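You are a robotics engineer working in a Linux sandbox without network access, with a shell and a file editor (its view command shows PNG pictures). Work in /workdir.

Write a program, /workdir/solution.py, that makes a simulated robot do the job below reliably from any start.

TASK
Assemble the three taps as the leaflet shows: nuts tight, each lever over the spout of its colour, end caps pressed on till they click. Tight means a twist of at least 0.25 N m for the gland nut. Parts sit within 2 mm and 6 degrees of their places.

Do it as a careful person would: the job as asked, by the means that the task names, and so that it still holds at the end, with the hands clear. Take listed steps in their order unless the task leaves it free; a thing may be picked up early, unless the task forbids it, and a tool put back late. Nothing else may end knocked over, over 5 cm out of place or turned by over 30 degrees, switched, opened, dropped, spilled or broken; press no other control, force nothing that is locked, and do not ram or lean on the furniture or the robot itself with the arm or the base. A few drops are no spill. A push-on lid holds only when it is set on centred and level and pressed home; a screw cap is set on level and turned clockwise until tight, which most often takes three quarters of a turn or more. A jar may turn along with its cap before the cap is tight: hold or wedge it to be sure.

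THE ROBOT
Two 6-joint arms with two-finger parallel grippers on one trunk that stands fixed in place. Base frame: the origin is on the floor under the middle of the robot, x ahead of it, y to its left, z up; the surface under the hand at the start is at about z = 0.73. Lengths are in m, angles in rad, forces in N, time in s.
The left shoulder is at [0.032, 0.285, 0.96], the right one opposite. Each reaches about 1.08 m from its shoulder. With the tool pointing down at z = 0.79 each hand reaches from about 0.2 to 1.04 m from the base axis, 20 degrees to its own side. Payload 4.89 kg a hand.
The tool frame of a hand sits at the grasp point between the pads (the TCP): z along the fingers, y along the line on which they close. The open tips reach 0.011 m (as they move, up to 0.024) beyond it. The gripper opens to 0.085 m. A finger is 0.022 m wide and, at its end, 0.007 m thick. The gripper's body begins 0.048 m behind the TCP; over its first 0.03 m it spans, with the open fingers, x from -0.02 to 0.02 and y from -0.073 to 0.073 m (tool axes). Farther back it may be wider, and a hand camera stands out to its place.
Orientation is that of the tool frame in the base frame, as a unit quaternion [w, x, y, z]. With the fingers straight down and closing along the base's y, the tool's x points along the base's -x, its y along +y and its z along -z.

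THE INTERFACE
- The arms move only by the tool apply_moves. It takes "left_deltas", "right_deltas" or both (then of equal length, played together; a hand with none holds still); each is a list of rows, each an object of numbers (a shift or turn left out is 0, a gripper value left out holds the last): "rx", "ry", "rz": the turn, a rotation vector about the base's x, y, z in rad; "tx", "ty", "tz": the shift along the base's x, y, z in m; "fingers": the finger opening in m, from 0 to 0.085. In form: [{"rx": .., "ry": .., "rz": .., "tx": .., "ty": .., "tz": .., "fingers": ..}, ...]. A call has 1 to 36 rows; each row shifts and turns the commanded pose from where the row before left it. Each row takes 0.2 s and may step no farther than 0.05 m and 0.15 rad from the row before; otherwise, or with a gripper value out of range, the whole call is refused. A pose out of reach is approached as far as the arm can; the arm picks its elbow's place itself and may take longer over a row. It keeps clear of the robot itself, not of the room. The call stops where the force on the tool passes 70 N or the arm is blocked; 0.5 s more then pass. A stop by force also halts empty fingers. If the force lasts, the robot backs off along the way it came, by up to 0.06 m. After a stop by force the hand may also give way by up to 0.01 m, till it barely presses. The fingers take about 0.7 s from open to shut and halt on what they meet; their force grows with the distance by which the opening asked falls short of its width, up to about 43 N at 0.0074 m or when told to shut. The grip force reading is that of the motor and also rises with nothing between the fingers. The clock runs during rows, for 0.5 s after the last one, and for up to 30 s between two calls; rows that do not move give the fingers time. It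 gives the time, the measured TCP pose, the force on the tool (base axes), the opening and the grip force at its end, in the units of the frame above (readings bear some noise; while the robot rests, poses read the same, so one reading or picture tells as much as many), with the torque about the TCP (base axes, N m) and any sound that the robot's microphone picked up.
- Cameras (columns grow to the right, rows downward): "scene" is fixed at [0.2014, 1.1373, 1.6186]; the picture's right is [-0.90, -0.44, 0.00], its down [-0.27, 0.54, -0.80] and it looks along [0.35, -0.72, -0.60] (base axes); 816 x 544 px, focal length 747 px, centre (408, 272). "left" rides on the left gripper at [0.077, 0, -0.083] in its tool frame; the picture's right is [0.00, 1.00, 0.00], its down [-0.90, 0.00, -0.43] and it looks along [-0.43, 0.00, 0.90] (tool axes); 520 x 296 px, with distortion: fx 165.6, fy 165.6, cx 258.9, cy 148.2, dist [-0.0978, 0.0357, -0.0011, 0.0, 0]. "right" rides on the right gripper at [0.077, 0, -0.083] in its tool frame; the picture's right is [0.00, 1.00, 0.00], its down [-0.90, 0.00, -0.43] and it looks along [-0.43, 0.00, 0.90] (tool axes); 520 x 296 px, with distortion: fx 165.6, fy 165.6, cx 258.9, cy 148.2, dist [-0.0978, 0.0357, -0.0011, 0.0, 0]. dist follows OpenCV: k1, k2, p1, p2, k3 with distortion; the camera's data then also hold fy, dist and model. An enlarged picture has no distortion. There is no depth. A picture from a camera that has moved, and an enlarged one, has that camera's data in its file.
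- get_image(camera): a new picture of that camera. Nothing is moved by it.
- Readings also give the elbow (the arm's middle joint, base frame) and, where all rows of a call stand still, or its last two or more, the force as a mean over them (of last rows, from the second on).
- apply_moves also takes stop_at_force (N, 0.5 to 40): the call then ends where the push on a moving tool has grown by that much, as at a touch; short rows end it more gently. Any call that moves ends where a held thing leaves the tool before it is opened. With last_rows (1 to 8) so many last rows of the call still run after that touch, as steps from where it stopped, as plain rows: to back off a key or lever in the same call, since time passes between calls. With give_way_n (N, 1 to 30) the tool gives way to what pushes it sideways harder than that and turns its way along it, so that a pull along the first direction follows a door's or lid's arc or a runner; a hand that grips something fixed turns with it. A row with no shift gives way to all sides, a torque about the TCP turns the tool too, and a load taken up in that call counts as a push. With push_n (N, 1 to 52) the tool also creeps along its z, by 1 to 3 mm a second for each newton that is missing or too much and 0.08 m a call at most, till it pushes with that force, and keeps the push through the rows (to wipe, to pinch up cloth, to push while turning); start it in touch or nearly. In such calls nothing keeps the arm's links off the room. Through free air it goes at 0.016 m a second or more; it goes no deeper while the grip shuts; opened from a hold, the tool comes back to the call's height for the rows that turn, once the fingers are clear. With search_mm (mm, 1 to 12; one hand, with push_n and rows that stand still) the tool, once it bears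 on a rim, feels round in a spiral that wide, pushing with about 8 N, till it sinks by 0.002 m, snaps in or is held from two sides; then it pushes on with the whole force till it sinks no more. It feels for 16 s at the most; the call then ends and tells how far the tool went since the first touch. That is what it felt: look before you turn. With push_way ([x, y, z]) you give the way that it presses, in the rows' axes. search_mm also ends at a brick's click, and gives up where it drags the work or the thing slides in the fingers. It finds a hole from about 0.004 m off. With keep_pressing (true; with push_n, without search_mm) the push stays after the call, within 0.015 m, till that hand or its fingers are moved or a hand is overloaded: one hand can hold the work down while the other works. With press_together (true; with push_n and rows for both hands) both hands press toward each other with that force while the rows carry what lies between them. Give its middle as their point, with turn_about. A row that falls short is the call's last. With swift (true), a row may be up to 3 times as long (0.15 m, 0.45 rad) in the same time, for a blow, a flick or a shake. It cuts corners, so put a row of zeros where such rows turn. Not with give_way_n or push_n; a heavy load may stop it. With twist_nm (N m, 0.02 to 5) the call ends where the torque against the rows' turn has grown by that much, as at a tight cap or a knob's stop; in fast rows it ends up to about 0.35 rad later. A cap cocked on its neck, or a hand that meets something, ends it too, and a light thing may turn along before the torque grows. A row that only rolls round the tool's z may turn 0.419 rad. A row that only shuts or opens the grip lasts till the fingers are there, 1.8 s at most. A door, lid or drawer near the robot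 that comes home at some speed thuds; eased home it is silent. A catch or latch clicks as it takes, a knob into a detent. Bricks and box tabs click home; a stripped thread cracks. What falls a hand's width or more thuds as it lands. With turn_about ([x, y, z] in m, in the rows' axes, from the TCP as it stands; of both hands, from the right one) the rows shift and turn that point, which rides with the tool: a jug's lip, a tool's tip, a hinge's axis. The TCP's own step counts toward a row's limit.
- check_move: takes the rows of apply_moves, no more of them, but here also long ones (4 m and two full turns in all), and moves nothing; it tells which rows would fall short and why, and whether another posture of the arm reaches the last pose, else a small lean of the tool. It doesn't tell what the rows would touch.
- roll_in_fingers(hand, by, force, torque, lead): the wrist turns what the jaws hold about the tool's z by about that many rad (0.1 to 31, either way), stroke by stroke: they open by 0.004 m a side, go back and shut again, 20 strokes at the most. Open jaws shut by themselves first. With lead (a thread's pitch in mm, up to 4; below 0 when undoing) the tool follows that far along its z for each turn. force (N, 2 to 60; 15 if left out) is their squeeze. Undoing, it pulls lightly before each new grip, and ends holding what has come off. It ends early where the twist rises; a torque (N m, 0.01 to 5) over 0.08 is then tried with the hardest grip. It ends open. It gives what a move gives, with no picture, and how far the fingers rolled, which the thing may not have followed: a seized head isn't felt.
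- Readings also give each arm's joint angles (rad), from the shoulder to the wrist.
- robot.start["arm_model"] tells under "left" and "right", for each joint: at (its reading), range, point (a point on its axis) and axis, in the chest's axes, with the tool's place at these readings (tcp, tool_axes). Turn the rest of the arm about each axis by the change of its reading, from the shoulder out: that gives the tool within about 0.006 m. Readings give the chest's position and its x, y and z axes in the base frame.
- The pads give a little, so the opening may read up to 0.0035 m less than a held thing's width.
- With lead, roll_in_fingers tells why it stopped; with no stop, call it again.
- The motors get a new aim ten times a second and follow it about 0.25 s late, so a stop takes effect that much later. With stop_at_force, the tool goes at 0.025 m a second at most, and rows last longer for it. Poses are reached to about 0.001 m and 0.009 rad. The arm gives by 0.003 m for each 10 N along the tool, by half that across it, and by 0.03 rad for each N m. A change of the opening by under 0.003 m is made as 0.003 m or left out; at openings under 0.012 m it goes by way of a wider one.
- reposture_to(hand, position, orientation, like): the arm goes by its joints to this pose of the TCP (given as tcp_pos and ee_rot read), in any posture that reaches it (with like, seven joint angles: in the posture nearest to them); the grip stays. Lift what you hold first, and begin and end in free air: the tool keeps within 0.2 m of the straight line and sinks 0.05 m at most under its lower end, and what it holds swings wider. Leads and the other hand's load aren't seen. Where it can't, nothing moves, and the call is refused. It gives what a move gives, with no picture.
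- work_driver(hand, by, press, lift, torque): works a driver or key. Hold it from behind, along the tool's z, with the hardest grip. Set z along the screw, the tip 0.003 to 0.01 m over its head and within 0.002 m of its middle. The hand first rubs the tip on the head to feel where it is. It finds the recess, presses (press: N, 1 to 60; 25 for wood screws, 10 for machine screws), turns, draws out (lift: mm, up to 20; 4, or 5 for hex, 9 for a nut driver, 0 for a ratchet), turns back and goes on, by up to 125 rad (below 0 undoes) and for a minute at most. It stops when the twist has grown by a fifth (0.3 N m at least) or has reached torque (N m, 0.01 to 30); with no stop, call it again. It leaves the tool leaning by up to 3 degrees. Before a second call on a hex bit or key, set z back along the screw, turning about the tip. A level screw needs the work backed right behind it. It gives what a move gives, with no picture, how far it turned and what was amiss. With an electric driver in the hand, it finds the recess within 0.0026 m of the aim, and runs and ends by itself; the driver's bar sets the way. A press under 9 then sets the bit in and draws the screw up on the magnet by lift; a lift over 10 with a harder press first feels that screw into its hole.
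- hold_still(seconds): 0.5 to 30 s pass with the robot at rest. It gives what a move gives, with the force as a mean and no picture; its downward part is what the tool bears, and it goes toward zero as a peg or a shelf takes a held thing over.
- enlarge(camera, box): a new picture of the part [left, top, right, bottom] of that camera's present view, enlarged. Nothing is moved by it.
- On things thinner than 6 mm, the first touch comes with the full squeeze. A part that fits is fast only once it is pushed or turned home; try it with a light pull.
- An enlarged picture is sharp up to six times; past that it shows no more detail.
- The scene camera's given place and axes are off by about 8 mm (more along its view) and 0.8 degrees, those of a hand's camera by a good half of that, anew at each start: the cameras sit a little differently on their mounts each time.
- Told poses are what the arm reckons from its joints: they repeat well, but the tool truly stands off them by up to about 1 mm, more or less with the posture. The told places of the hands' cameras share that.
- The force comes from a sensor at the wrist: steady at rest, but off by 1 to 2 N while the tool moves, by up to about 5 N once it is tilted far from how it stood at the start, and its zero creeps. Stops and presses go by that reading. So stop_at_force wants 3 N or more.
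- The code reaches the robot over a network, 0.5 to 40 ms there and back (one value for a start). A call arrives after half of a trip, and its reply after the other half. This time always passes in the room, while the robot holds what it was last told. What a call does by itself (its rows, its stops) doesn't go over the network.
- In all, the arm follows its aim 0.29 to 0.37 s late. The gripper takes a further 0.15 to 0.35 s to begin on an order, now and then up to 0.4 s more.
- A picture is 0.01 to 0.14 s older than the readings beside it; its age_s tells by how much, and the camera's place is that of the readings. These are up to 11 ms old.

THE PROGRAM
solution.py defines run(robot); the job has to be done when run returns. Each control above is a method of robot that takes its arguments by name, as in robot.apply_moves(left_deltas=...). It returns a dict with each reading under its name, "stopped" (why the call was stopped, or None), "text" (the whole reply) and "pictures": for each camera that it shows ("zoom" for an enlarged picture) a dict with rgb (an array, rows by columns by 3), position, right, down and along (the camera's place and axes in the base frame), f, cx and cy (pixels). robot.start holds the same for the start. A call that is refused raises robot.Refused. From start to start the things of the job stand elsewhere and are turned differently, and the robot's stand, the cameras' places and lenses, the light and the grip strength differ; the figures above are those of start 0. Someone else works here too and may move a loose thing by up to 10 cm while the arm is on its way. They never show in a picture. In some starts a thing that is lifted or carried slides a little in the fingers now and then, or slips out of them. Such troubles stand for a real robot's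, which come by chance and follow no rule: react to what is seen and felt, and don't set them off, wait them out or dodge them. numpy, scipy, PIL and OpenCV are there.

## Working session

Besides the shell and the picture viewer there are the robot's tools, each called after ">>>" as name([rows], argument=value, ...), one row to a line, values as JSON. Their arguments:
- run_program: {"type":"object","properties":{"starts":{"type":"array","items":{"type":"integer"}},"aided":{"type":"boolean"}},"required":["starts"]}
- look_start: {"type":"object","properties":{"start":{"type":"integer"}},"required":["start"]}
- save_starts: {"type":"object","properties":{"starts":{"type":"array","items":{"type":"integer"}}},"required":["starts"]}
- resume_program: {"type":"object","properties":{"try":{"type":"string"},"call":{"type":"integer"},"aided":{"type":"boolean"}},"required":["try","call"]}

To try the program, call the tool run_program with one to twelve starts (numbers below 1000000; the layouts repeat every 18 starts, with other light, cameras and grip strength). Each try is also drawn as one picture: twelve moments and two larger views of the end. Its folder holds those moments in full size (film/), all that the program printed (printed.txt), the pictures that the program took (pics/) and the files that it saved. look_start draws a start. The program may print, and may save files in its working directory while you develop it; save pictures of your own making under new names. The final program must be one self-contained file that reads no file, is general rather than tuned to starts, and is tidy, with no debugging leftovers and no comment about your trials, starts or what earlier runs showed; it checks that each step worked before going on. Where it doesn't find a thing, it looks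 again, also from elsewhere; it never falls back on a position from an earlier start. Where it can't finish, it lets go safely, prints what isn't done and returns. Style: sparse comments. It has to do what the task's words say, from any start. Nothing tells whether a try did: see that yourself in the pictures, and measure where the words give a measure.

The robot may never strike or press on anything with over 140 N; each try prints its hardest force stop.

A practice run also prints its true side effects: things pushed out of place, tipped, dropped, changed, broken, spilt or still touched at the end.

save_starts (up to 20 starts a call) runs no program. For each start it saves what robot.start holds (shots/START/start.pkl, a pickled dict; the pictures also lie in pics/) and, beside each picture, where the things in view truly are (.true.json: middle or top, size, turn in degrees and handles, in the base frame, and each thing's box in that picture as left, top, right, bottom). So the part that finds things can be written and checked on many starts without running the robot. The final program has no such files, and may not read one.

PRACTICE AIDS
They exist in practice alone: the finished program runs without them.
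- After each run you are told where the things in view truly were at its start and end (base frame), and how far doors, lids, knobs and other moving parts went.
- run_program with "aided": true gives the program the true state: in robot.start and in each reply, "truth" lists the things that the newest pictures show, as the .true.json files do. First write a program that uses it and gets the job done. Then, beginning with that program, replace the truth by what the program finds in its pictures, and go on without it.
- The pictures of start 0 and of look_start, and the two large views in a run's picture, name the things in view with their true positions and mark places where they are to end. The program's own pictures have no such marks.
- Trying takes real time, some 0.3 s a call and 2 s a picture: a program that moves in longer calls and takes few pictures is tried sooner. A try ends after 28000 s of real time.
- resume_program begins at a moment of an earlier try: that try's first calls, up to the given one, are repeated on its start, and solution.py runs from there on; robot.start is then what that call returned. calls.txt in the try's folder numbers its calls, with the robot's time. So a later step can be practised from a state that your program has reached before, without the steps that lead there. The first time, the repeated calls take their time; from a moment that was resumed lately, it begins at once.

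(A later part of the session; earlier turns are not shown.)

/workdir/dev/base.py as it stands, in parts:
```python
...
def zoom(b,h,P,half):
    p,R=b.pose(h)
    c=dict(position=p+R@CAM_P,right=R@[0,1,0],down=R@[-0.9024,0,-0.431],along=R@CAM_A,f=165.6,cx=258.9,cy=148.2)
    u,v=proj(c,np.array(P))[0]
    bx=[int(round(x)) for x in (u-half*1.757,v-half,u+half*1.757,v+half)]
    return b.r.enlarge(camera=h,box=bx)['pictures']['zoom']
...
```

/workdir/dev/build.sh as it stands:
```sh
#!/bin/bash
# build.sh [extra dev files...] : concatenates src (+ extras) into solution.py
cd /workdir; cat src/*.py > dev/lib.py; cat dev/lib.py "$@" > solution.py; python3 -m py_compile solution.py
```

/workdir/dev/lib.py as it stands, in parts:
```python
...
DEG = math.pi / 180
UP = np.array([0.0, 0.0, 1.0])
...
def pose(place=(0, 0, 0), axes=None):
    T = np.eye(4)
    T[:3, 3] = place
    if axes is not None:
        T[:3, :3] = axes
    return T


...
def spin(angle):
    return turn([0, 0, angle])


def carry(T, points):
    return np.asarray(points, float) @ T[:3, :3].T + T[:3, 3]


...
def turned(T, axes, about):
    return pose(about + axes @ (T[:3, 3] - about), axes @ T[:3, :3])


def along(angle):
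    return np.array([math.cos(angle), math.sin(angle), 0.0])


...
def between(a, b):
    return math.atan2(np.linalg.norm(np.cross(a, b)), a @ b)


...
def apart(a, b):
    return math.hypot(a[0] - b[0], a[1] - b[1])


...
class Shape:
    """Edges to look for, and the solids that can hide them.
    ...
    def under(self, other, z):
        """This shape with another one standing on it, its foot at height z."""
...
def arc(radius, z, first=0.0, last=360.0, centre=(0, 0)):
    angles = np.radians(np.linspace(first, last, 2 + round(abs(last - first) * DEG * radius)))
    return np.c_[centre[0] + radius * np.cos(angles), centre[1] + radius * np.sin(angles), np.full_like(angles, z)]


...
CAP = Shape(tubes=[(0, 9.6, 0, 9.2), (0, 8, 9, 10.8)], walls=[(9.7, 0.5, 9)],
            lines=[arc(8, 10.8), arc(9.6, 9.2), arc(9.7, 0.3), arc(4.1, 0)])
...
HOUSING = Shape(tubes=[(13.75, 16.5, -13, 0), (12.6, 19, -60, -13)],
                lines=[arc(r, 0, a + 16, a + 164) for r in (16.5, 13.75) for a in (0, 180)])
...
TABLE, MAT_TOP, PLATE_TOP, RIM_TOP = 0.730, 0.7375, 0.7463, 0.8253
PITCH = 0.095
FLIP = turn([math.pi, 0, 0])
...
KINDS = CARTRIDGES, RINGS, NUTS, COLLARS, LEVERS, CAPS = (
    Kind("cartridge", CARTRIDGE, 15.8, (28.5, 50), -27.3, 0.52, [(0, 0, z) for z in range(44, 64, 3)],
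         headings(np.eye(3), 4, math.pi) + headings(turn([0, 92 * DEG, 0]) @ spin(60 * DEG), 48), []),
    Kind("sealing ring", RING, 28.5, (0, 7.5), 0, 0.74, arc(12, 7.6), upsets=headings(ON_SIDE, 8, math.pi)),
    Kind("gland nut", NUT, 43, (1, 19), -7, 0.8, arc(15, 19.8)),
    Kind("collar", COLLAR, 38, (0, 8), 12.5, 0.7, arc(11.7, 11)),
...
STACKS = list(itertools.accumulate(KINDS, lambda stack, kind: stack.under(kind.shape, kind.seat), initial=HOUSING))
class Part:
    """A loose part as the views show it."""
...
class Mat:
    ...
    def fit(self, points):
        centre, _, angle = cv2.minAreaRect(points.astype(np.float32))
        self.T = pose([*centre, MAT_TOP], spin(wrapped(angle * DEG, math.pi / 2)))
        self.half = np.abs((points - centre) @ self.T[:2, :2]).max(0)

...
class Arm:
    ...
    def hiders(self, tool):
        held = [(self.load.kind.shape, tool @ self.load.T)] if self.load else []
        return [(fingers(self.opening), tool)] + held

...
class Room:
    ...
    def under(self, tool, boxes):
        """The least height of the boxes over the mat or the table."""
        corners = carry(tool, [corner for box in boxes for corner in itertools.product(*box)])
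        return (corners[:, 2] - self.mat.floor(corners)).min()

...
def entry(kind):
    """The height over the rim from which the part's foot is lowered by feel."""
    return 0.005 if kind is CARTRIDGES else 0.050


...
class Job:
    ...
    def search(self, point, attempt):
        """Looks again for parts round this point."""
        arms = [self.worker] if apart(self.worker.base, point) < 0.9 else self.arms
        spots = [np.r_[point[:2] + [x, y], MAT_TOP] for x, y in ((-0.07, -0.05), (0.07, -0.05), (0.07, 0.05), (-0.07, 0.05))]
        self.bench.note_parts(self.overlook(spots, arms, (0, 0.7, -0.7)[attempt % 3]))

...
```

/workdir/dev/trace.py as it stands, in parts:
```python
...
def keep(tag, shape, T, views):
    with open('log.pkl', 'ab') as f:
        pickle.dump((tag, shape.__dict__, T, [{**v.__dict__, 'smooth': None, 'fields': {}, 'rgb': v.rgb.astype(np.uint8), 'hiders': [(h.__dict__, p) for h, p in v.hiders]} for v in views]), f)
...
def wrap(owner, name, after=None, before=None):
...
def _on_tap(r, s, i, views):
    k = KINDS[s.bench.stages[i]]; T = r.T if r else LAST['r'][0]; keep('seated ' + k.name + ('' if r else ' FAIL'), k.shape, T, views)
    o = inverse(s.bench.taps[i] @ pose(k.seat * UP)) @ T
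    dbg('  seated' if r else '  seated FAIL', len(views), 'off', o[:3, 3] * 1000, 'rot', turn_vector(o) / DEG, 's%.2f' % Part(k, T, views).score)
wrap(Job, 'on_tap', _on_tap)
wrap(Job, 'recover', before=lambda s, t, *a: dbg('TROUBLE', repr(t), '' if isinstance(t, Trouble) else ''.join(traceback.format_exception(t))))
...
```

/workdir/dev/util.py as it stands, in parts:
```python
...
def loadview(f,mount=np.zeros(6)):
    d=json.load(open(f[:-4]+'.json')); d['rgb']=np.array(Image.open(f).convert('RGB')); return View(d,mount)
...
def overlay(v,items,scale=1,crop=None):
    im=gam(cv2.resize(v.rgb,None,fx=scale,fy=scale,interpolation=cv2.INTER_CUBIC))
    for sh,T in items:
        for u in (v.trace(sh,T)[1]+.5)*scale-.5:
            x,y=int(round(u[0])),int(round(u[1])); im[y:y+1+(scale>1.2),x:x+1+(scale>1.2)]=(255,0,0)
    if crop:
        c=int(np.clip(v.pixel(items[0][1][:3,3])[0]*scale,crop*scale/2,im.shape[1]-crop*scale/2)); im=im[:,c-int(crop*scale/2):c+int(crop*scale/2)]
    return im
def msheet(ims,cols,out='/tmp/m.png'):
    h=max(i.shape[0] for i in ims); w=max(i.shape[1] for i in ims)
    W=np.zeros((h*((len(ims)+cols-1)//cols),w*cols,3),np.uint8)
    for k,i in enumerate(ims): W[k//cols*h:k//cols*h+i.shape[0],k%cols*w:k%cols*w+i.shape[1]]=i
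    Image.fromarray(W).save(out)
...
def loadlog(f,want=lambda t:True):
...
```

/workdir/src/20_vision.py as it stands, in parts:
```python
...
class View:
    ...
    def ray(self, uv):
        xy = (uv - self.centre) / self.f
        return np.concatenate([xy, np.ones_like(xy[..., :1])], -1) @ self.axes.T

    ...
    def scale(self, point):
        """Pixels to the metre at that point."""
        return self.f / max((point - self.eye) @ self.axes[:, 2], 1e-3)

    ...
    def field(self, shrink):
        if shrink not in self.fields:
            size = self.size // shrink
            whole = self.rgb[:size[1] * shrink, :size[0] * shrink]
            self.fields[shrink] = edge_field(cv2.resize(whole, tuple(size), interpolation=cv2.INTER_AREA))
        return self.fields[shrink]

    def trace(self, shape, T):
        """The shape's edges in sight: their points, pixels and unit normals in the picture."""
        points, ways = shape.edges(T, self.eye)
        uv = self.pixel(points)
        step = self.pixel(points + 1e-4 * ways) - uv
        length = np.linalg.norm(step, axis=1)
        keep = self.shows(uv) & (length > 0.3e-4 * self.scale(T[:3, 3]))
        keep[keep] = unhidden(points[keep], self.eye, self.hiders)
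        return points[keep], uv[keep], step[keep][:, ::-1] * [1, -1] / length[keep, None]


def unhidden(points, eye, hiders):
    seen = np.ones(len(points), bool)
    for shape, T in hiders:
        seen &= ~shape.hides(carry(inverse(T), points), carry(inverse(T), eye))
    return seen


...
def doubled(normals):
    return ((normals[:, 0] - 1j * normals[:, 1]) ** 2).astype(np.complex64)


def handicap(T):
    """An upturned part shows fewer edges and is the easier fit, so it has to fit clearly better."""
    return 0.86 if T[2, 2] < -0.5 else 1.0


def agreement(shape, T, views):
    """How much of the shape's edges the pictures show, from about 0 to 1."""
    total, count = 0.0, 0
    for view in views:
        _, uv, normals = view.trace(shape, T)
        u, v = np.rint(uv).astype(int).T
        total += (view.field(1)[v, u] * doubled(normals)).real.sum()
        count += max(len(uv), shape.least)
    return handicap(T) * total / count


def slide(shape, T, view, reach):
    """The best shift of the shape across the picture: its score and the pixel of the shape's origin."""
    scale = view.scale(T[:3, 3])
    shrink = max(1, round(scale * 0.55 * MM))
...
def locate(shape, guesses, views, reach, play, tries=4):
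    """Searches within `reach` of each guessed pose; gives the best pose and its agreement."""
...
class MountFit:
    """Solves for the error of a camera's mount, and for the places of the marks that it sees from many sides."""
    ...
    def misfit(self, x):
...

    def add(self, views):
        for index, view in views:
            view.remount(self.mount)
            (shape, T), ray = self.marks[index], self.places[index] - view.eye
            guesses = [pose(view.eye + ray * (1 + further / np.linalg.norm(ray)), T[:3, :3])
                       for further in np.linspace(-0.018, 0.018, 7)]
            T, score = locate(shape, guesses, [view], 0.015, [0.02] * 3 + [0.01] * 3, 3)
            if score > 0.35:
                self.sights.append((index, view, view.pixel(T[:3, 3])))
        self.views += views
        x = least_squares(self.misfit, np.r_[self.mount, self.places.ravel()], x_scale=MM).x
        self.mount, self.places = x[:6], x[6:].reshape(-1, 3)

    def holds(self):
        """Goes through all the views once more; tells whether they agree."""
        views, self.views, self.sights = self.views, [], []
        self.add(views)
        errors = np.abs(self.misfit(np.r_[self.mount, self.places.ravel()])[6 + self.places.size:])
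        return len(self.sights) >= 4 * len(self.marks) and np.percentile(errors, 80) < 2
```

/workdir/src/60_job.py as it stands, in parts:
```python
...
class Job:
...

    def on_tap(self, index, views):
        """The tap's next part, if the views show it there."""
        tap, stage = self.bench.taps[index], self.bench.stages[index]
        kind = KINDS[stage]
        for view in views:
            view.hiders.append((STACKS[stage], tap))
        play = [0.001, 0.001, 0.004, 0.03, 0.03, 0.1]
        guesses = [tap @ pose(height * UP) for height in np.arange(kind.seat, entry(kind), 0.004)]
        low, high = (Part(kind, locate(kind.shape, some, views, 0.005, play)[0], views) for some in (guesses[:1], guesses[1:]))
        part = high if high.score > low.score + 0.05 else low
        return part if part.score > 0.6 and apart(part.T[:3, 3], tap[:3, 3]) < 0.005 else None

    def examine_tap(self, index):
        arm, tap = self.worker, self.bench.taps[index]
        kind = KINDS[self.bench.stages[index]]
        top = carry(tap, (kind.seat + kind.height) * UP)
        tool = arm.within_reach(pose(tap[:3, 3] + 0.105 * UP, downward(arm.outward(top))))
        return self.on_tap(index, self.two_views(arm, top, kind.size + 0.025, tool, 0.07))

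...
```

```bash
cd /workdir && cat > /tmp/cal.py <<'E'
import sys; sys.path.insert(0,'/workdir/dev')
from surv import *
for run in sys.argv[1:]:
    d='/workdir/runs/'+run; tr=open(d+'/trace.txt').read()
    m=re.search(r'find_bar True \(array\(\[(.*?)\]\), ([-\d.]+)',tr)
    c=np.array([float(x) for x in m.group(1).split(',')])*1e-3; h=float(m.group(2))*DEG
    marks=[(HOUSING,pose(c+k*PITCH*along(h),spin(h))) for k in (-1,0,1)]
    fs=sorted(glob.glob(d+'/pics/*zoom.png'))[15:45]
    groups=[]; 
    for f in fs:
        v=loadview(f)
        idx=int(np.argmin([between(T[:3,3]-v.eye,v.ray(v.size/2)) for _,T in marks]))
        if v.size[1]/v.scale(marks[idx][1][:3,3])>0.11 or between(marks[idx][1][:3,3]-v.eye,v.ray(v.size/2))>0.25: break
        if groups and np.linalg.norm(groups[-1][-1][1].eye-v.eye)<1e-3: groups[-1].append((idx,v))
        else: groups.append([(idx,v)])
    t=time.time(); fit=MountFit(marks,np.zeros(6))
    for g in groups: fit.add(g)
    a=fit.mount*1000,len(fit.sights)
    ok=fit.holds(); e=np.abs(fit.misfit(np.r_[fit.mount,fit.places.ravel()])[15:])
    print(run,len(fit.views),a,'->',ok,len(fit.sights),fit.mount*1000,np.percentile(e,[50,80,90,100]),'%.0fs'%(time.time()-t))
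    print('    ',fit.places.ravel()*1000, re.search(r'calibrated left (.*)',tr).group(1))
E
python3 /tmp/cal.py 018_start127 018_start130 018_start129 018_start131 018_start133 018_start134 018_start137
```

```text
018_start127 27 (array([-0.5 , -1.16, -8.93, -0.29,  4.95,  0.2 ]), 27) -> True 27 [-0.49 -1.16 -8.93 -0.29  4.91  0.23] [ 0.54  0.8   1.04 12.21] 3s
     [825.76 235.71 825.11 824.18 140.93 824.63 822.47  46.2  825.37] [ -0.1  -0.6 -10.4  -0.2   3.1   1.3] [826.  236.  826.2 824.2 140.9 826.2 822.4  45.7 826.2]
018_start130 28 (array([ -2.34,   2.7 , -10.81,  -5.38,   0.09,  -1.15]), 28) -> True 28 [ -2.2    2.52 -10.85  -6.18  -0.32  -1.39] [0.29 0.62 0.77 8.07] 3s
     [739.02 339.88 825.6  741.19 244.96 825.64 743.38 150.1  825.74] [ -2.3   2.7 -11.2  -5.8   0.3  -3.3] [738.8 340.1 825.6 741.2 245.  825.6 743.6 150.  825.7]
018_start129 27 (array([ 2.67, -2.19,  1.54, -4.92,  0.03, -6.18]), 27) -> True 27 [ 2.68 -2.2   1.54 -4.96  0.01 -6.19] [0.24 0.6  0.75 1.47] 3s
     [740.38 284.92 825.78 740.47 190.   825.63 740.6   94.95 825.55] [ 2.7 -2.2  1.5 -4.9  0.  -6.2] [740.4 284.9 825.8 740.5 190.  825.6 740.6  94.9 825.5]
018_start131 27 (array([ 0.03,  3.03, -3.18, -2.25,  4.82, -0.59]), 27) -> True 27 [ 0.03  3.03 -3.17 -2.24  4.8  -0.57] [ 0.4   0.82  1.04 12.29] 5s
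     [840.39 234.08 825.86 840.67 139.26 825.31 840.82  44.46 825.89] [ 0.4  2.9 -3.2 -2.9  3.8 -2.2] [840.3 234.1 825.8 841.  139.2 824.  840.9  44.5 826. ]
018_start133 26 (array([ 1.07, -1.08,  3.72, -1.94, -3.68, -5.98]), 26) -> True 26 [ 1.08 -1.08  3.71 -1.95 -3.69 -5.98] [0.3  0.58 0.63 1.19] 4s
     [835.71 271.49 826.18 832.98 176.54 826.26 830.26  81.6  826.29] [ 1.1 -1.1  3.7 -2.  -3.7 -6. ] [835.7 271.5 826.2 833.  176.5 826.3 830.3  81.6 826.3]
018_start134 28 (array([-0.71, -0.64, -0.08, -0.08,  3.3 , -4.22]), 27) -> True 28 [-0.58 -0.75 -0.09 -0.62  2.82 -4.43] [0.26 0.47 0.7  7.93] 5s
     [794.78 282.4  826.74 792.44 187.47 826.79 789.98  92.68 827.04] [-0.6 -0.7  0.  -0.   3.2 -5.1] [794.7 282.4 826.6 792.4 187.5 826.7 790.1  92.6 826.9]
018_start137 26 (array([ 3.57,  0.69,  4.18, -5.62, -0.65,  6.05]), 26) -> True 26 [ 3.56  0.68  4.18 -5.65 -0.63  6.04] [ 0.29  0.54  0.87 10.45] 4s
     [724.73 297.09 825.06 819.57 303.76 824.89 914.53 310.47 824.41] [ 3.3  0.9  4.2 -4.8  0.6  6.8] [724.8 297.1 825.1 819.6 303.8 825.  914.2 310.4 825.1]
```

```bash
cd /workdir && python3 - <<'E'
p='src/20_vision.py'; s=open(p).read()
s=s.replace("    def add(self, views):\n","    def add(self, views, reach=0.015):\n")
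s=s.replace("for further in np.linspace(-0.018, 0.018, 7)]","for further in np.linspace(-1.2, 1.2, 7) * reach]")
s=s.replace("locate(shape, guesses, [view], 0.015, [0.02] * 3 + [0.01] * 3, 3)","locate(shape, guesses, [view], reach, [0.02] * 3 + [0.01] * 3, 3)")
s=s.replace("        self.add(views)\n","        self.add(views, 0.0015)\n")
open(p,'w').write(s)
E
dev/build.sh dev/trace.py; python3 /tmp/cal.py 018_start127 018_start130 018_start129 018_start131 018_start133 018_start134 018_start137
```

```text
018_start127 27 (array([-0.5 , -1.16, -8.93, -0.29,  4.95,  0.2 ]), 27) -> True 27 [-0.43 -0.71 -9.6   0.3   4.38  1.11] [0.31 0.69 0.76 1.17] 3s
     [825.87 235.81 825.72 824.16 140.9  825.83 822.34  46.1  825.96] [ -0.1  -0.6 -10.4  -0.2   3.1   1.3] [826.  236.  826.2 824.2 140.9 826.2 822.4  45.7 826.2]
018_start130 28 (array([ -2.34,   2.7 , -10.81,  -5.38,   0.09,  -1.15]), 28) -> True 27 [ -2.24   2.54 -10.7   -5.76   0.02  -1.86] [0.24 0.47 0.65 1.25] 3s
     [738.96 339.89 825.48 741.18 244.98 825.53 743.46 150.04 825.57] [ -2.3   2.7 -11.2  -5.8   0.3  -3.3] [738.8 340.1 825.6 741.2 245.  825.6 743.6 150.  825.7]
018_start129 27 (array([ 2.67, -2.19,  1.54, -4.92,  0.03, -6.18]), 27) -> True 27 [ 2.68 -2.2   1.54 -4.96  0.01 -6.19] [0.24 0.6  0.75 1.47] 3s
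     [740.38 284.92 825.78 740.47 190.   825.63 740.6   94.95 825.55] [ 2.7 -2.2  1.5 -4.9  0.  -6.2] [740.4 284.9 825.8 740.5 190.  825.6 740.6  94.9 825.5]
018_start131 27 (array([ 0.03,  3.03, -3.18, -2.25,  4.82, -0.59]), 27) -> True 26 [ 0.1   3.44 -3.59 -1.39  4.12  0.49] [0.29 0.52 0.66 1.03] 3s
     [840.53 234.11 826.31 840.63 139.24 826.32 840.67  44.38 826.28] [ 0.4  2.9 -3.2 -2.9  3.8 -2.2] [840.3 234.1 825.8 841.  139.2 824.  840.9  44.5 826. ]
018_start133 26 (array([ 1.07, -1.08,  3.72, -1.94, -3.68, -5.98]), 26) -> True 26 [ 1.08 -1.08  3.71 -1.95 -3.69 -5.98] [0.3  0.57 0.63 1.19] 3s
     [835.71 271.49 826.17 832.98 176.54 826.26 830.27  81.6  826.29] [ 1.1 -1.1  3.7 -2.  -3.7 -6. ] [835.7 271.5 826.2 833.  176.5 826.3 830.3  81.6 826.3]
018_start134 28 (array([-0.71, -0.64, -0.08, -0.08,  3.3 , -4.22]), 27) -> True 28 [-0.62 -0.7   0.06 -0.03  3.21 -5.11] [0.24 0.49 0.62 1.02] 3s
     [794.69 282.42 826.64 792.42 187.5  826.67 790.08  92.63 826.91] [-0.6 -0.7  0.  -0.   3.2 -5.1] [794.7 282.4 826.6 792.4 187.5 826.7 790.1  92.6 826.9]
018_start137 26 (array([ 3.57,  0.69,  4.18, -5.62, -0.65,  6.05]), 26) -> True 25 [ 3.28  0.88  4.23 -4.8   0.65  6.8 ] [0.2  0.4  0.49 0.72] 3s
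     [724.76 297.13 825.12 819.56 303.78 824.98 914.21 310.4  825.09] [ 3.3  0.9  4.2 -4.8  0.6  6.8] [724.8 297.1 825.1 819.6 303.8 825.  914.2 310.4 825.1]
```

```bash
cd /workdir && cat > /tmp/hid.py <<'E'
import sys; sys.path.insert(0,'/workdir/dev')
from util import *
def covered(stack,tap,shape,T,views):
    """agreement of the stack's edges that the part would hide"""
    total,count=0,0
    for view in views:
        points,uv,normals=view.trace(stack,tap)
        hid=~unhidden(points,view.eye,[(shape,T)])
        u,v=np.rint(uv[hid]).astype(int).T
        total+=(view.field(1)[v,u]*doubled(normals[hid])).real.sum(); count+=hid.sum()
    return total/max(count,10),count
play=[.002,.002,.001,.001,.001,.05]
res={}
for run in sys.argv[1:]:
    for tag,sh,T,vs in loadlog(f'/workdir/runs/{run}/log.pkl',lambda t:t.startswith('seated')):
        kind=next(k for k in KINDS if k.name in tag); st=KINDS.index(kind)
        tap=vs[0].hiders[-1][1]
        for v in vs: v.hiders=v.hiders[:-1]
        def metrics(st,T):
            kind=KINDS[st]
            t2,bare=locate(STACKS[st],[tap],vs,0.003,play)
            both=locate(STACKS[st].under(kind.shape,T[2,3]-tap[2,3]),[tap],vs,0.003,play)[1]
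            c,n=covered(STACKS[st],t2,kind.shape,T,vs)
            return both-bare,c,n
        m=metrics(st,T)
        res.setdefault((kind.name,'FAIL' if 'FAIL' in tag else 'claimed'),[]).append((*m,run[-3:],len(vs)))
        if st<5 and 'FAIL' not in tag:
            res.setdefault((KINDS[st+1].name,'absent'),[]).append((*metrics(st+1,tap@pose(KINDS[st+1].seat*UP)),run[-3:],len(vs)))
for k,v in sorted(res.items()):
    print(k,len(v)); print('   diff',np.sort([x[0] for x in v])); print('   cov ',np.sort([x[1] for x in v]), 'n',np.percentile([x[2] for x in v],[0,50]))
E
python3 /tmp/hid.py 018_start127 018_start130 018_start129 018_start131 018_start133 018_start134 018_start137
```

```text
('cartridge', 'claimed') 21
   diff [-0.08 -0.06 -0.05 -0.05 -0.04 -0.04 -0.03 -0.02  0.    0.01  0.03  0.03  0.03  0.03  0.04  0.05  0.05  0.06  0.06  0.07  0.15]
   cov  [-0.26 -0.2  -0.19 -0.17 -0.16 -0.14 -0.13 -0.13 -0.12 -0.11 -0.11 -0.09 -0.07 -0.07 -0.06 -0.05 -0.02 -0.01  0.03  0.03  0.17] n [21. 37.]
('collar', 'absent') 21
   diff [-0.23 -0.21 -0.21 -0.21 -0.21 -0.21 -0.2  -0.19 -0.19 -0.19 -0.18 -0.18 -0.18 -0.18 -0.18 -0.17 -0.17 -0.16 -0.15 -0.15 -0.13]
   cov  [0.57 0.6  0.62 0.63 0.64 0.64 0.65 0.65 0.66 0.67 0.68 0.68 0.69 0.69 0.7  0.71 0.71 0.72 0.72 0.75 0.76] n [109. 135.]
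('collar', 'claimed') 21
   diff [0.07 0.08 0.12 0.13 0.13 0.14 0.14 0.15 0.15 0.16 0.16 0.17 0.17 0.17 0.17 0.18 0.18 0.18 0.19 0.19 0.2 ]
   cov  [0.04 0.05 0.06 0.07 0.08 0.08 0.09 0.1  0.11 0.11 0.11 0.13 0.14 0.14 0.14 0.15 0.16 0.17 0.17 0.17 0.19] n [ 99. 107.]
('end cap', 'FAIL') 8
   diff [-0.18 -0.18 -0.18 -0.18 -0.18 -0.17 -0.15 -0.14]
   cov  [0.24 0.28 0.74 0.77 0.78 0.78 0.79 0.8 ] n [54. 66.]
('end cap', 'absent') 21
   diff [-0.26 -0.25 -0.23 -0.22 -0.22 -0.22 -0.21 -0.21 -0.21 -0.21 -0.2  -0.2  -0.19 -0.19 -0.19 -0.18 -0.17 -0.17 -0.15 -0.15 -0.14]
   cov  [0.43 0.6  0.61 0.62 0.63 0.64 0.68 0.68 0.68 0.69 0.7  0.71 0.76 0.76 0.77 0.77 0.77 0.78 0.78 0.8  0.84] n [26. 38.]
('end cap', 'claimed') 20
   diff [0.01 0.03 0.03 0.04 0.04 0.05 0.05 0.05 0.06 0.06 0.06 0.06 0.06 0.07 0.07 0.08 0.08 0.08 0.1  0.13]
   cov  [-0.09 -0.07 -0.05 -0.03 -0.02 -0.01 -0.01 -0.    0.01  0.02  0.03  0.05  0.05  0.05  0.07  0.08  0.09  0.1   0.12  0.12] n [36. 39.]
('gland nut', 'absent') 24
   diff [-0.32 -0.31 -0.3  -0.3  -0.28 -0.27 -0.27 -0.26 -0.25 -0.25 -0.24 -0.24 -0.23 -0.23 -0.22 -0.22 -0.21 -0.21 -0.2  -0.19 -0.17 -0.14 -0.13 -0.1 ]
   cov  [0.31 0.45 0.45 0.46 0.52 0.58 0.58 0.6  0.6  0.61 0.63 0.64 0.64 0.65 0.66 0.67 0.68 0.69 0.71 0.72 0.72 0.76 0.76 0.78] n [259.  269.5]
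('gland nut', 'claimed') 21
   diff [0.23 0.23 0.25 0.25 0.25 0.27 0.27 0.27 0.27 0.28 0.3  0.3  0.3  0.32 0.34 0.34 0.36 0.36 0.36 0.36 0.36]
   cov  [0.06 0.07 0.1  0.1  0.1  0.11 0.12 0.13 0.15 0.15 0.15 0.16 0.17 0.18 0.19 0.21 0.21 0.21 0.22 0.23 0.23] n [242. 266.]
('lever', 'absent') 21
   diff [-0.44 -0.37 -0.36 -0.36 -0.35 -0.35 -0.34 -0.34 -0.34 -0.33 -0.33 -0.31 -0.29 -0.28 -0.28 -0.23 -0.23 -0.23 -0.23 -0.22 -0.18]
   cov  [0.63 0.64 0.65 0.65 0.65 0.65 0.66 0.66 0.67 0.67 0.68 0.69 0.71 0.71 0.71 0.71 0.73 0.74 0.74 0.75 0.75] n [320. 398.]
('lever', 'claimed') 21
   diff [0.23 0.26 0.26 0.33 0.36 0.37 0.38 0.38 0.38 0.39 0.39 0.4  0.4  0.41 0.41 0.41 0.41 0.41 0.41 0.42 0.42]
   cov  [0.01 0.03 0.03 0.03 0.03 0.03 0.04 0.05 0.05 0.05 0.05 0.06 0.06 0.06 0.07 0.07 0.07 0.07 0.08 0.08 0.11] n [267. 389.]
('sealing ring', 'absent') 21
   diff [-0.14 -0.13 -0.13 -0.13 -0.12 -0.12 -0.12 -0.11 -0.11 -0.11 -0.11 -0.1  -0.1  -0.1  -0.09 -0.09 -0.09 -0.08 -0.08 -0.07 -0.06]
   cov  [0.65 0.65 0.67 0.69 0.69 0.69 0.69 0.7  0.7  0.7  0.71 0.71 0.71 0.72 0.72 0.72 0.73 0.73 0.8  0.81 0.81] n [166. 173.]
('sealing ring', 'claimed') 24
   diff [-0.18 -0.17 -0.14 -0.13 -0.12  0.11  0.13  0.14  0.14  0.14  0.15  0.15  0.16  0.16  0.17  0.18  0.19  0.19  0.19  0.2   0.2   0.2   0.28  0.3 ]
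   cov  [0.1  0.12 0.13 0.15 0.15 0.16 0.16 0.16 0.17 0.17 0.18 0.19 0.19 0.19 0.21 0.21 0.21 0.23 0.25 0.72 0.73 0.76 0.77 0.8 ] n [144.  169.5]
```

```bash
cd /workdir && python3 - <<'E'
p='src/20_vision.py'; s=open(p).read()
s=s.replace('''def agreement(shape, T, views):
    """How much of the shape's edges the pictures show, from about 0 to 1."""
    total, count = 0.0, 0
    for view in views:
        _, uv, normals = view.trace(shape, T)
        u, v = np.rint(uv).astype(int).T
        total += (view.field(1)[v, u] * doubled(normals)).real.sum()
        count += max(len(uv), shape.least)
    return handicap(T) * total / count
''','''def agreement(shape, T, views):
    """How much of the shape's edges the pictures show, from about 0 to 1."""
    shown = [view.edginess(*view.trace(shape, T)[1:]) for view in views]
    return handicap(T) * sum(map(np.sum, shown)) / sum(max(len(edges), shape.least) for edges in shown)


def showing_through(shape, T, views, cover):
    """The same for just those edges that the cover, a shape with its pose, would hide."""
    shown = []
    for view in views:
        points, uv, normals = view.trace(shape, T)
        shown += [*view.edginess(uv, normals)[~unhidden(points, view.eye, [cover])]]
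    return sum(shown) / max(len(shown), 10)
''')
s=s.replace('''    def trace(self, shape, T):
''','''    def edginess(self, uv, normals):
        u, v = np.rint(uv).astype(int).T
        return (self.field(1)[v, u] * doubled(normals)).real

    def trace(self, shape, T):
''')
open(p,'w').write(s)
p='src/60_job.py'; s=open(p).read()
a=s.index('    def on_tap(self, index, views):'); b=s.index('    def examine_tap(self, index):')
s=s[:a]+'''    def on_tap(self, index, views):
        """The tap's next part, if the views show it there and no longer show what it covers."""
        tap, stage = self.bench.taps[index], self.bench.stages[index]
        kind, stack = KINDS[stage], STACKS[stage]
        below, _ = locate(stack, [tap], views, 0.003, [0.002, 0.002, 0.001, 0.001, 0.001, 0.05])
        for view in views:
            view.hiders.append((stack, tap))
        play = [0.001, 0.001, 0.004, 0.03, 0.03, 0.1]
        guesses = [tap @ pose(height * UP) for height in np.arange(kind.seat, entry(kind), 0.004)]
        low, high = (Part(kind, locate(kind.shape, some, views, 0.005, play)[0], views) for some in (guesses[:1], guesses[1:]))
        part = high if high.score > low.score + 0.05 else low
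        for view in views:
            view.hiders.pop()
        there = part.score > 0.6 and apart(part.T[:3, 3], tap[:3, 3]) < 0.005
        return part if there and showing_through(stack, below, views, (kind.shape, part.T)) < 0.38 else None

'''+s[b:]
open(p,'w').write(s)
p='dev/trace.py'; s=open(p).read()
s=s.replace("""    k = KINDS[s.bench.stages[i]]; T = r.T if r else LAST['r'][0]; keep(""","""    for v in views: v.hiders.append((STACKS[s.bench.stages[i]], s.bench.taps[i]))
    k = KINDS[s.bench.stages[i]]; T = r.T if r else LAST['r'][0]; keep(""")
s=s.replace("""'s%.2f' % Part(k, T, views).score)
""","""'s%.2f' % Part(k, T, views).score, 'through %.2f' % LAST.pop('through', -9))
wrap(G, 'showing_through', lambda r, *a: LAST.update(through=r))
""")
open(p,'w').write(s)
E
dev/build.sh dev/trace.py; grep -n "TROUBLE\|SEARCH\|MOUNT end\|measured end\|  end cap" runs/018_start134/trace.txt | tail -50 | cut -c1-200
```

```text
659:  2168      end cap [573.9  32.3 740.2] tilt85 yaw-2 s0.57 w0.04 sh0.61
660:  2168      end cap [582.2 446.6 741.1] tilt76 yaw-2 s0.56 w0.03 sh0.62
661:  2168      end cap [ 564.8 -239.   740.9] tilt77 yaw-2 s0.56 w-0.05 sh0.96
662:  2168      end cap [571.4 -84.9 739.7] tilt85 yaw-2 s0.56 w0.04 sh0.53
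663:  2168      end cap [571.9 -68.9 739.6] tilt86 yaw-3 s0.56 w0.04 sh0.54
664:  2168      end cap [744.4 198.5 755.7] tilt91 yaw90 s0.55 w0.03 sh0.72
665:  2168      end cap [586.7 214.6 740. ] tilt102 yaw-1 s0.55 w0.04 sh1.23
666:  2168 MOUNT end cap 2  real 2725 cpu 298
667:  2180   measured end cap [668.8 -51.6 743.8] tilt0 yaw180 s0.64 w-0.17 sh1.66 [0.53, 0.62] moved 2.3 
701:  2302 TROUBLE Trouble('the end cap does not go home') 
707:  2322 SEARCH [644.7 -16.4 764. ] 5
710:  2331      end cap [643.2 -16.6 742.4] tilt1 yaw-180 s0.96 w0.02 sh2.09
711:  2331      end cap [754.2 288.4 756. ] tilt90 yaw90 s0.66 w0.05 sh0.62
712:  2331      end cap [1080.6  659.   744.5] tilt60 yaw-91 s0.63 w-0.02 sh0.27
713:  2331      end cap [595.7 598.2 740.2] tilt102 yaw-1 s0.59 w0.04 sh1.19
714:  2331      end cap [587.6 247.  739.8] tilt102 yaw-1 s0.58 w0.04 sh1.37
715:  2331      end cap [586.2 613.5 740.8] tilt76 yaw-1 s0.58 w0.03 sh0.64
716:  2331      end cap [594.7 582.7 739.6] tilt102 yaw-1 s0.58 w0.04 sh1.32
717:  2331      end cap [594.4 565.1 739.9] tilt101 yaw-1 s0.58 w0.04 sh1.21
718:  2331      end cap [582.2 446.6 741.1] tilt76 yaw-2 s0.56 w0.03 sh0.62
719:  2331      end cap [ 564.8 -239.   740.9] tilt77 yaw-2 s0.56 w-0.05 sh0.96
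720:  2331      end cap [744.4 198.5 755.7] tilt91 yaw90 s0.55 w0.03 sh0.72
721:  2331      end cap [586.7 214.6 740. ] tilt102 yaw-1 s0.55 w0.04 sh1.23
722:  2331 MOUNT end cap 2  real 2984 cpu 311
723:  2342   measured end cap [645.3 -17.3 743.8] tilt0 yaw180 s0.64 w-0.18 sh1.77 [0.53, 0.6] moved 2.3 
750:  2434 TROUBLE Trouble('the end cap is not seated') 
752:  2437 SEARCH [790.8  93.2 826.9] 6
755:  2444      end cap [754.2 288.4 756. ] tilt90 yaw90 s0.66 w0.05 sh0.62
756:  2444      end cap [1080.6  659.   744.5] tilt60 yaw-91 s0.63 w-0.02 sh0.27
757:  2444      end cap [595.7 598.2 740.2] tilt102 yaw-1 s0.59 w0.04 sh1.19
758:  2444      end cap [587.6 247.  739.8] tilt102 yaw-1 s0.58 w0.04 sh1.37
759:  2444      end cap [586.2 613.5 740.8] tilt76 yaw-1 s0.58 w0.03 sh0.64
760:  2444      end cap [594.7 582.7 739.6] tilt102 yaw-1 s0.58 w0.04 sh1.32
761:  2444      end cap [594.4 565.1 739.9] tilt101 yaw-1 s0.58 w0.04 sh1.21
762:  2444      end cap [582.2 446.6 741.1] tilt76 yaw-2 s0.56 w0.03 sh0.62
763:  2444      end cap [ 564.8 -239.   740.9] tilt77 yaw-2 s0.56 w-0.05 sh0.96
764:  2444      end cap [744.4 198.5 755.7] tilt91 yaw90 s0.55 w0.03 sh0.72
765:  2444      end cap [586.7 214.6 740. ] tilt102 yaw-1 s0.55 w0.04 sh1.23
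766:  2444 MOUNT end cap 2  real 3130 cpu 322
767:  2444 TROUBLE Missing('the end cap cannot be taken where it lies', array([0.8, 0.3, 0.8])) 
772:  2512      end cap [729.6 156.2 751.5] tilt0 yaw-0 s0.68 w-0.02 sh0.71
773:  2512      end cap [754.2 288.4 756. ] tilt90 yaw90 s0.66 w0.05 sh0.62
774:  2512      end cap [744.4 198.5 755.7] tilt91 yaw90 s0.55 w0.03 sh0.72
775:  2512 MOUNT end cap 2  real 3210 cpu 362
776:  2555   measured end cap [725.  168.3 748.4] tilt2 yaw-0 s0.22 w0.04 sh1.34 [0.23, 0.15] moved 12.7 FAIL
777:  2555 TROUBLE Missing('the end cap is not where it was', array([0.7, 0.2, 0.8])) 
778:  2555 SEARCH [729.6 156.2 751.5] 8
781:  2573      end cap [754.2 288.4 756. ] tilt90 yaw90 s0.66 w0.05 sh0.62
782:  2573      end cap [744.4 198.5 755.7] tilt91 yaw90 s0.55 w0.03 sh0.72
783:  2573 MOUNT end cap 2  real 3250 cpu 377
```

```bash
cd /workdir && cat > /tmp/cap.py <<'E'
import sys; sys.path.insert(0,'/workdir/dev')
from util import *
A=Shape(tubes=[(0,9.5,0,9.2),(0,8,9,10.8)], walls=[(9.6,0.5,9)], lines=[arc(8,10.8),arc(9.6,9.2),arc(9.3,0),arc(4.05,0)])
H=Shape(lines=[arc(4.05,0)])
import lib
lib.handicap=lambda T:1
ims=[]
for run in sorted(glob.glob('/workdir/runs/01[78]*')):
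    if not glob.glob(run+'/log.pkl'): continue
    for tag,sh,T,vs in loadlog(run+'/log.pkl',lambda t:t.startswith('measure end cap') and 'FAIL' not in t):
        if abs(T[2,2])<0.9: continue
        mid=carry(T,CAPS.middle); base=pose([*mid[:2],MAT_TOP])
        fl=turned(base,FLIP,carry(base,CAPS.middle))
        play=[0.02,0.02,0.003,1e-4,1e-4,0.2]
        Tu,su=locate(A,[base],vs,0.006,play); Tf,sf=locate(A,[fl],vs,0.006,play)
        print(run[-3:],mid*1000,'up %.2f z%.1f  flip %.2f z%.1f hole %.2f'%(su,Tu[2,3]*1e3,sf,Tf[2,3]*1e3-10.8,agreement(H,Tf,vs)))
        if run[-3:]=='134': ims+= [cv2.resize(overlay(v,[(A,Tf if sf>su else Tu)],crop=280),(210,210)) for v in vs]
msheet(ims[:24],8)
E
python3 /tmp/cap.py
```

```text
127 [670.78 -50.09 743.24] up 0.60 z737.9  flip 0.39 z733.6 hole 0.03
127 [ 674.32 -151.05  743.37] up 0.58 z738.0  flip 0.36 z737.0 hole -0.05
127 [ 672.13 -231.01  744.23] up 0.70 z738.8  flip 0.54 z737.2 hole 0.02
129 [628.73   6.69 743.28] up 0.71 z737.9  flip 0.43 z735.3 hole 0.01
129 [ 590.73 -134.22  743.08] up 0.68 z737.7  flip 0.42 z735.2 hole 0.01
129 [ 612.24 -228.33  742.96] up 0.70 z738.0  flip 0.49 z736.7 hole 0.02
130 [601.9   26.5  742.47] up 0.70 z737.2  flip 0.38 z740.3 hole 0.04
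130 [603.91 -53.66 743.  ] up 0.65 z737.6  flip 0.42 z735.4 hole -0.07
130 [ 582.58 -103.94  743.48] up 0.69 z738.1  flip 0.44 z735.3 hole -0.02
131 [695.58 -75.8  743.37] up 0.75 z737.9  flip 0.52 z736.7 hole 0.01
131 [ 695.67 -155.56  742.92] up 0.72 z737.6  flip 0.55 z735.1 hole 0.03
131 [ 727.22 -296.21  745.2 ] up 0.69 z739.7  flip 0.33 z742.5 hole 0.08
131 [ 681.63 -131.9   742.97] up 0.65 z738.2  flip 0.40 z739.9 hole 0.00
133 [682.02 -34.24 743.72] up 0.72 z738.3  flip 0.44 z735.5 hole -0.01
133 [676.43 -86.03 744.11] up 0.74 z738.7  flip 0.47 z736.5 hole -0.03
133 [ 706.7  -272.61  744.19] up 0.75 z738.8  flip 0.54 z737.6 hole -0.03
133 [ 661.55 -146.76  744.14] up 0.68 z738.8  flip 0.40 z736.2 hole 0.02
133 [ 671.76 -155.49  744.35] up 0.69 z738.9  flip 0.49 z736.5 hole 0.09
134 [674.41  54.01 744.34] up 0.73 z739.0  flip 0.52 z737.4 hole 0.07
134 [ 640.58 -103.88  744.56] up 0.73 z739.1  flip 0.43 z736.5 hole -0.03
134 [ 637.37 -300.9   737.57] up 0.57 z732.4  flip 0.68 z731.5 hole 0.43
134 [ 637.65 -300.52  735.96] up 0.55 z732.3  flip 0.82 z730.2 hole 0.68
134 [ 623.79 -199.48  745.07] up 0.54 z738.8  flip 0.62 z737.9 hole 0.32
134 [624.62 -13.15 744.46] up 0.57 z738.7  flip 0.79 z738.6 hole 0.86
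134 [631.63 183.05 744.41] up 0.57 z739.1  flip 0.71 z738.2 hole 0.66
134 [628.66 157.05 744.56] up 0.55 z739.4  flip 0.68 z738.3 hole 0.61
134 [625.98  97.26 744.3 ] up 0.54 z738.7  flip 0.69 z737.9 hole 0.64
134 [668.84 -51.64 743.62] up 0.58 z738.6  flip 0.76 z738.1 hole 0.73
134 [645.28 -17.31 743.66] up 0.57 z738.7  flip 0.77 z738.4 hole 0.75
137 [770.61  95.93 742.25] up 0.71 z737.0  flip 0.47 z732.8 hole 0.04
137 [ 740.48 -174.66  742.97] up 0.72 z737.6  flip 0.54 z736.2 hole 0.02
137 [ 745.75 -105.32  742.13] up 0.74 z736.7  flip 0.52 z734.6 hole 0.00
```

View /tmp/m.png

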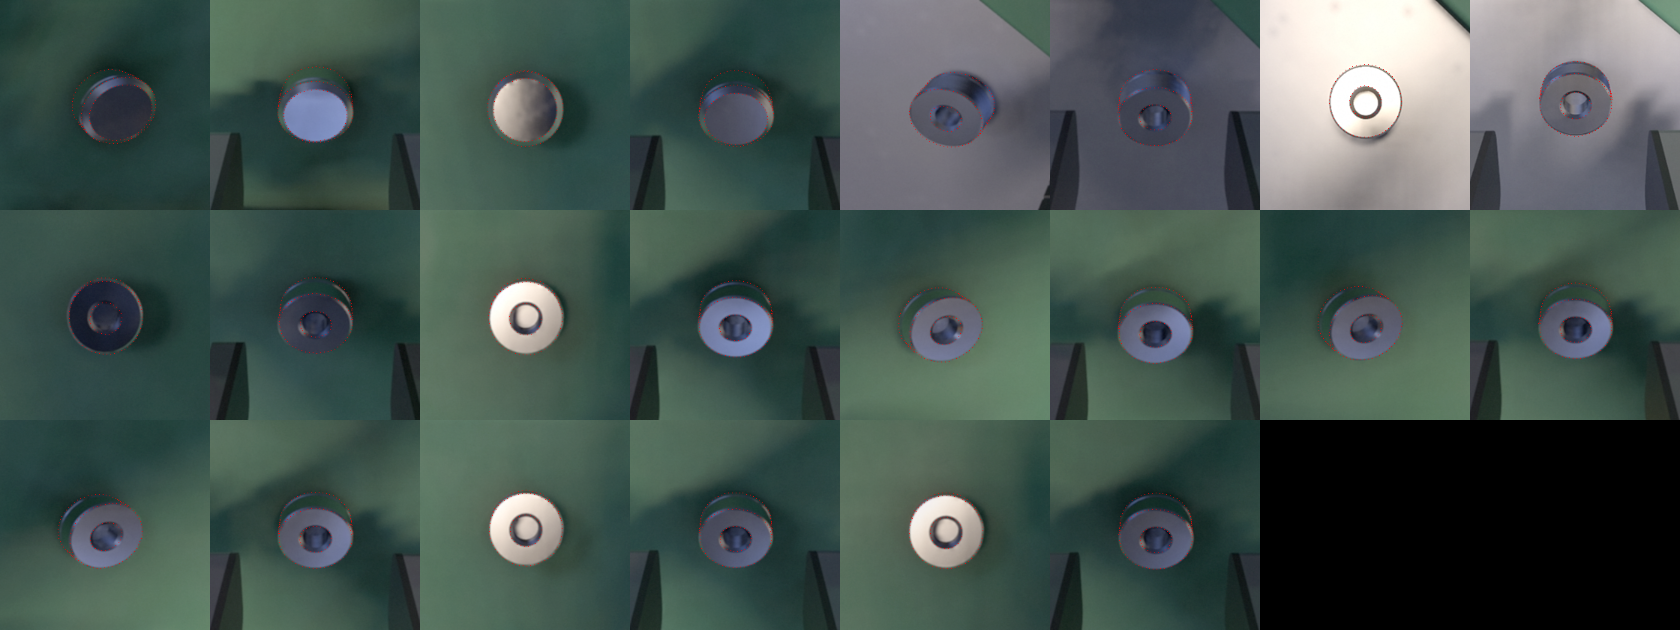

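```bash
cd /workdir && cat > /tmp/cap2.py <<'E'
import sys; sys.path.insert(0,'/workdir/dev')
from util import *
M={'cur':CAP,
'A':Shape(tubes=[(0,9.5,0,9.2),(0,8,9,10.8)], walls=[(9.6,0.5,9)], lines=[arc(8,10.8),arc(9.6,9.2),arc(9.3,0),arc(4.05,0)]),
'B':Shape(tubes=[(0,9.6,0,9.2),(0,8,9,10.8)], walls=[(9.7,0.5,9)], lines=[arc(8,10.8),arc(9.6,9.2),arc(9.5,0),arc(4.05,0)]),
'C':Shape(tubes=[(0,9.6,0,9.2),(0,8,9,10.8)], walls=[(9.7,0.5,9)], lines=[arc(8,10.8),arc(9.6,9.2),arc(9.6,0),arc(4.05,0)]),
'D':Shape(tubes=[(0,9.6,0,9.2),(0,8,9,10.8)], walls=[(9.7,0.5,9)], lines=[arc(8,10.8),arc(9.6,9.2),arc(9.6,0.2),arc(4.05,0)]),
}
import lib
lib.handicap=lambda T:1
R={}
for run in sorted(glob.glob('/workdir/runs/01[78]*')):
    if not glob.glob(run+'/log.pkl'): continue
    n=0
    for tag,sh,T,vs in loadlog(run+'/log.pkl',lambda t:t.startswith('measure end cap') and 'FAIL' not in t):
        if abs(T[2,2])<0.9: continue
        n+=1; flipped=run[-3:]=='134' and n>2
        mid=carry(T,CAPS.middle); base=pose([*mid[:2],mid[2]-0.0054])
        fl=turned(base,FLIP,carry(base,CAPS.middle))
        play=[0.02,0.02,0.003,1e-4,1e-4,0.2]
        for k,A in M.items():
            Tu,su=locate(A,[base],vs,0.006,play); Tf,sf=locate(A,[fl],vs,0.006,play)
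            R.setdefault((k,flipped),[]).append((su,sf))
for k,v in R.items():
    v=np.array(v); print(k,'up',np.percentile(v[:,0],[0,50,100]),'flip',np.percentile(v[:,1],[0,50,100]),'flip/up',np.percentile(v[:,1]/v[:,0],[0,50,100]))
E
python3 /tmp/cap2.py
```

```text
('cur', False) up [0.56 0.69 0.75] flip [0.32 0.51 0.56] flip/up [0.49 0.73 0.82]
('A', False) up [0.58 0.7  0.75] flip [0.35 0.44 0.55] flip/up [0.5  0.64 0.77]
('B', False) up [0.57 0.7  0.76] flip [0.3  0.5  0.57] flip/up [0.44 0.72 0.77]
('C', False) up [0.57 0.69 0.75] flip [0.3  0.5  0.58] flip/up [0.46 0.73 0.79]
('D', False) up [0.57 0.7  0.75] flip [0.31 0.5  0.57] flip/up [0.47 0.72 0.79]
('cur', True) up [0.52 0.57 0.59] flip [0.63 0.66 0.81] flip/up [1.13 1.22 1.48]
('A', True) up [0.52 0.56 0.58] flip [0.62 0.71 0.83] flip/up [1.17 1.26 1.52]
('B', True) up [0.54 0.57 0.59] flip [0.63 0.67 0.82] flip/up [1.14 1.21 1.5 ]
('C', True) up [0.52 0.57 0.58] flip [0.63 0.66 0.81] flip/up [1.15 1.23 1.48]
('D', True) up [0.53 0.57 0.59] flip [0.63 0.66 0.81] flip/up [1.15 1.22 1.48]
```

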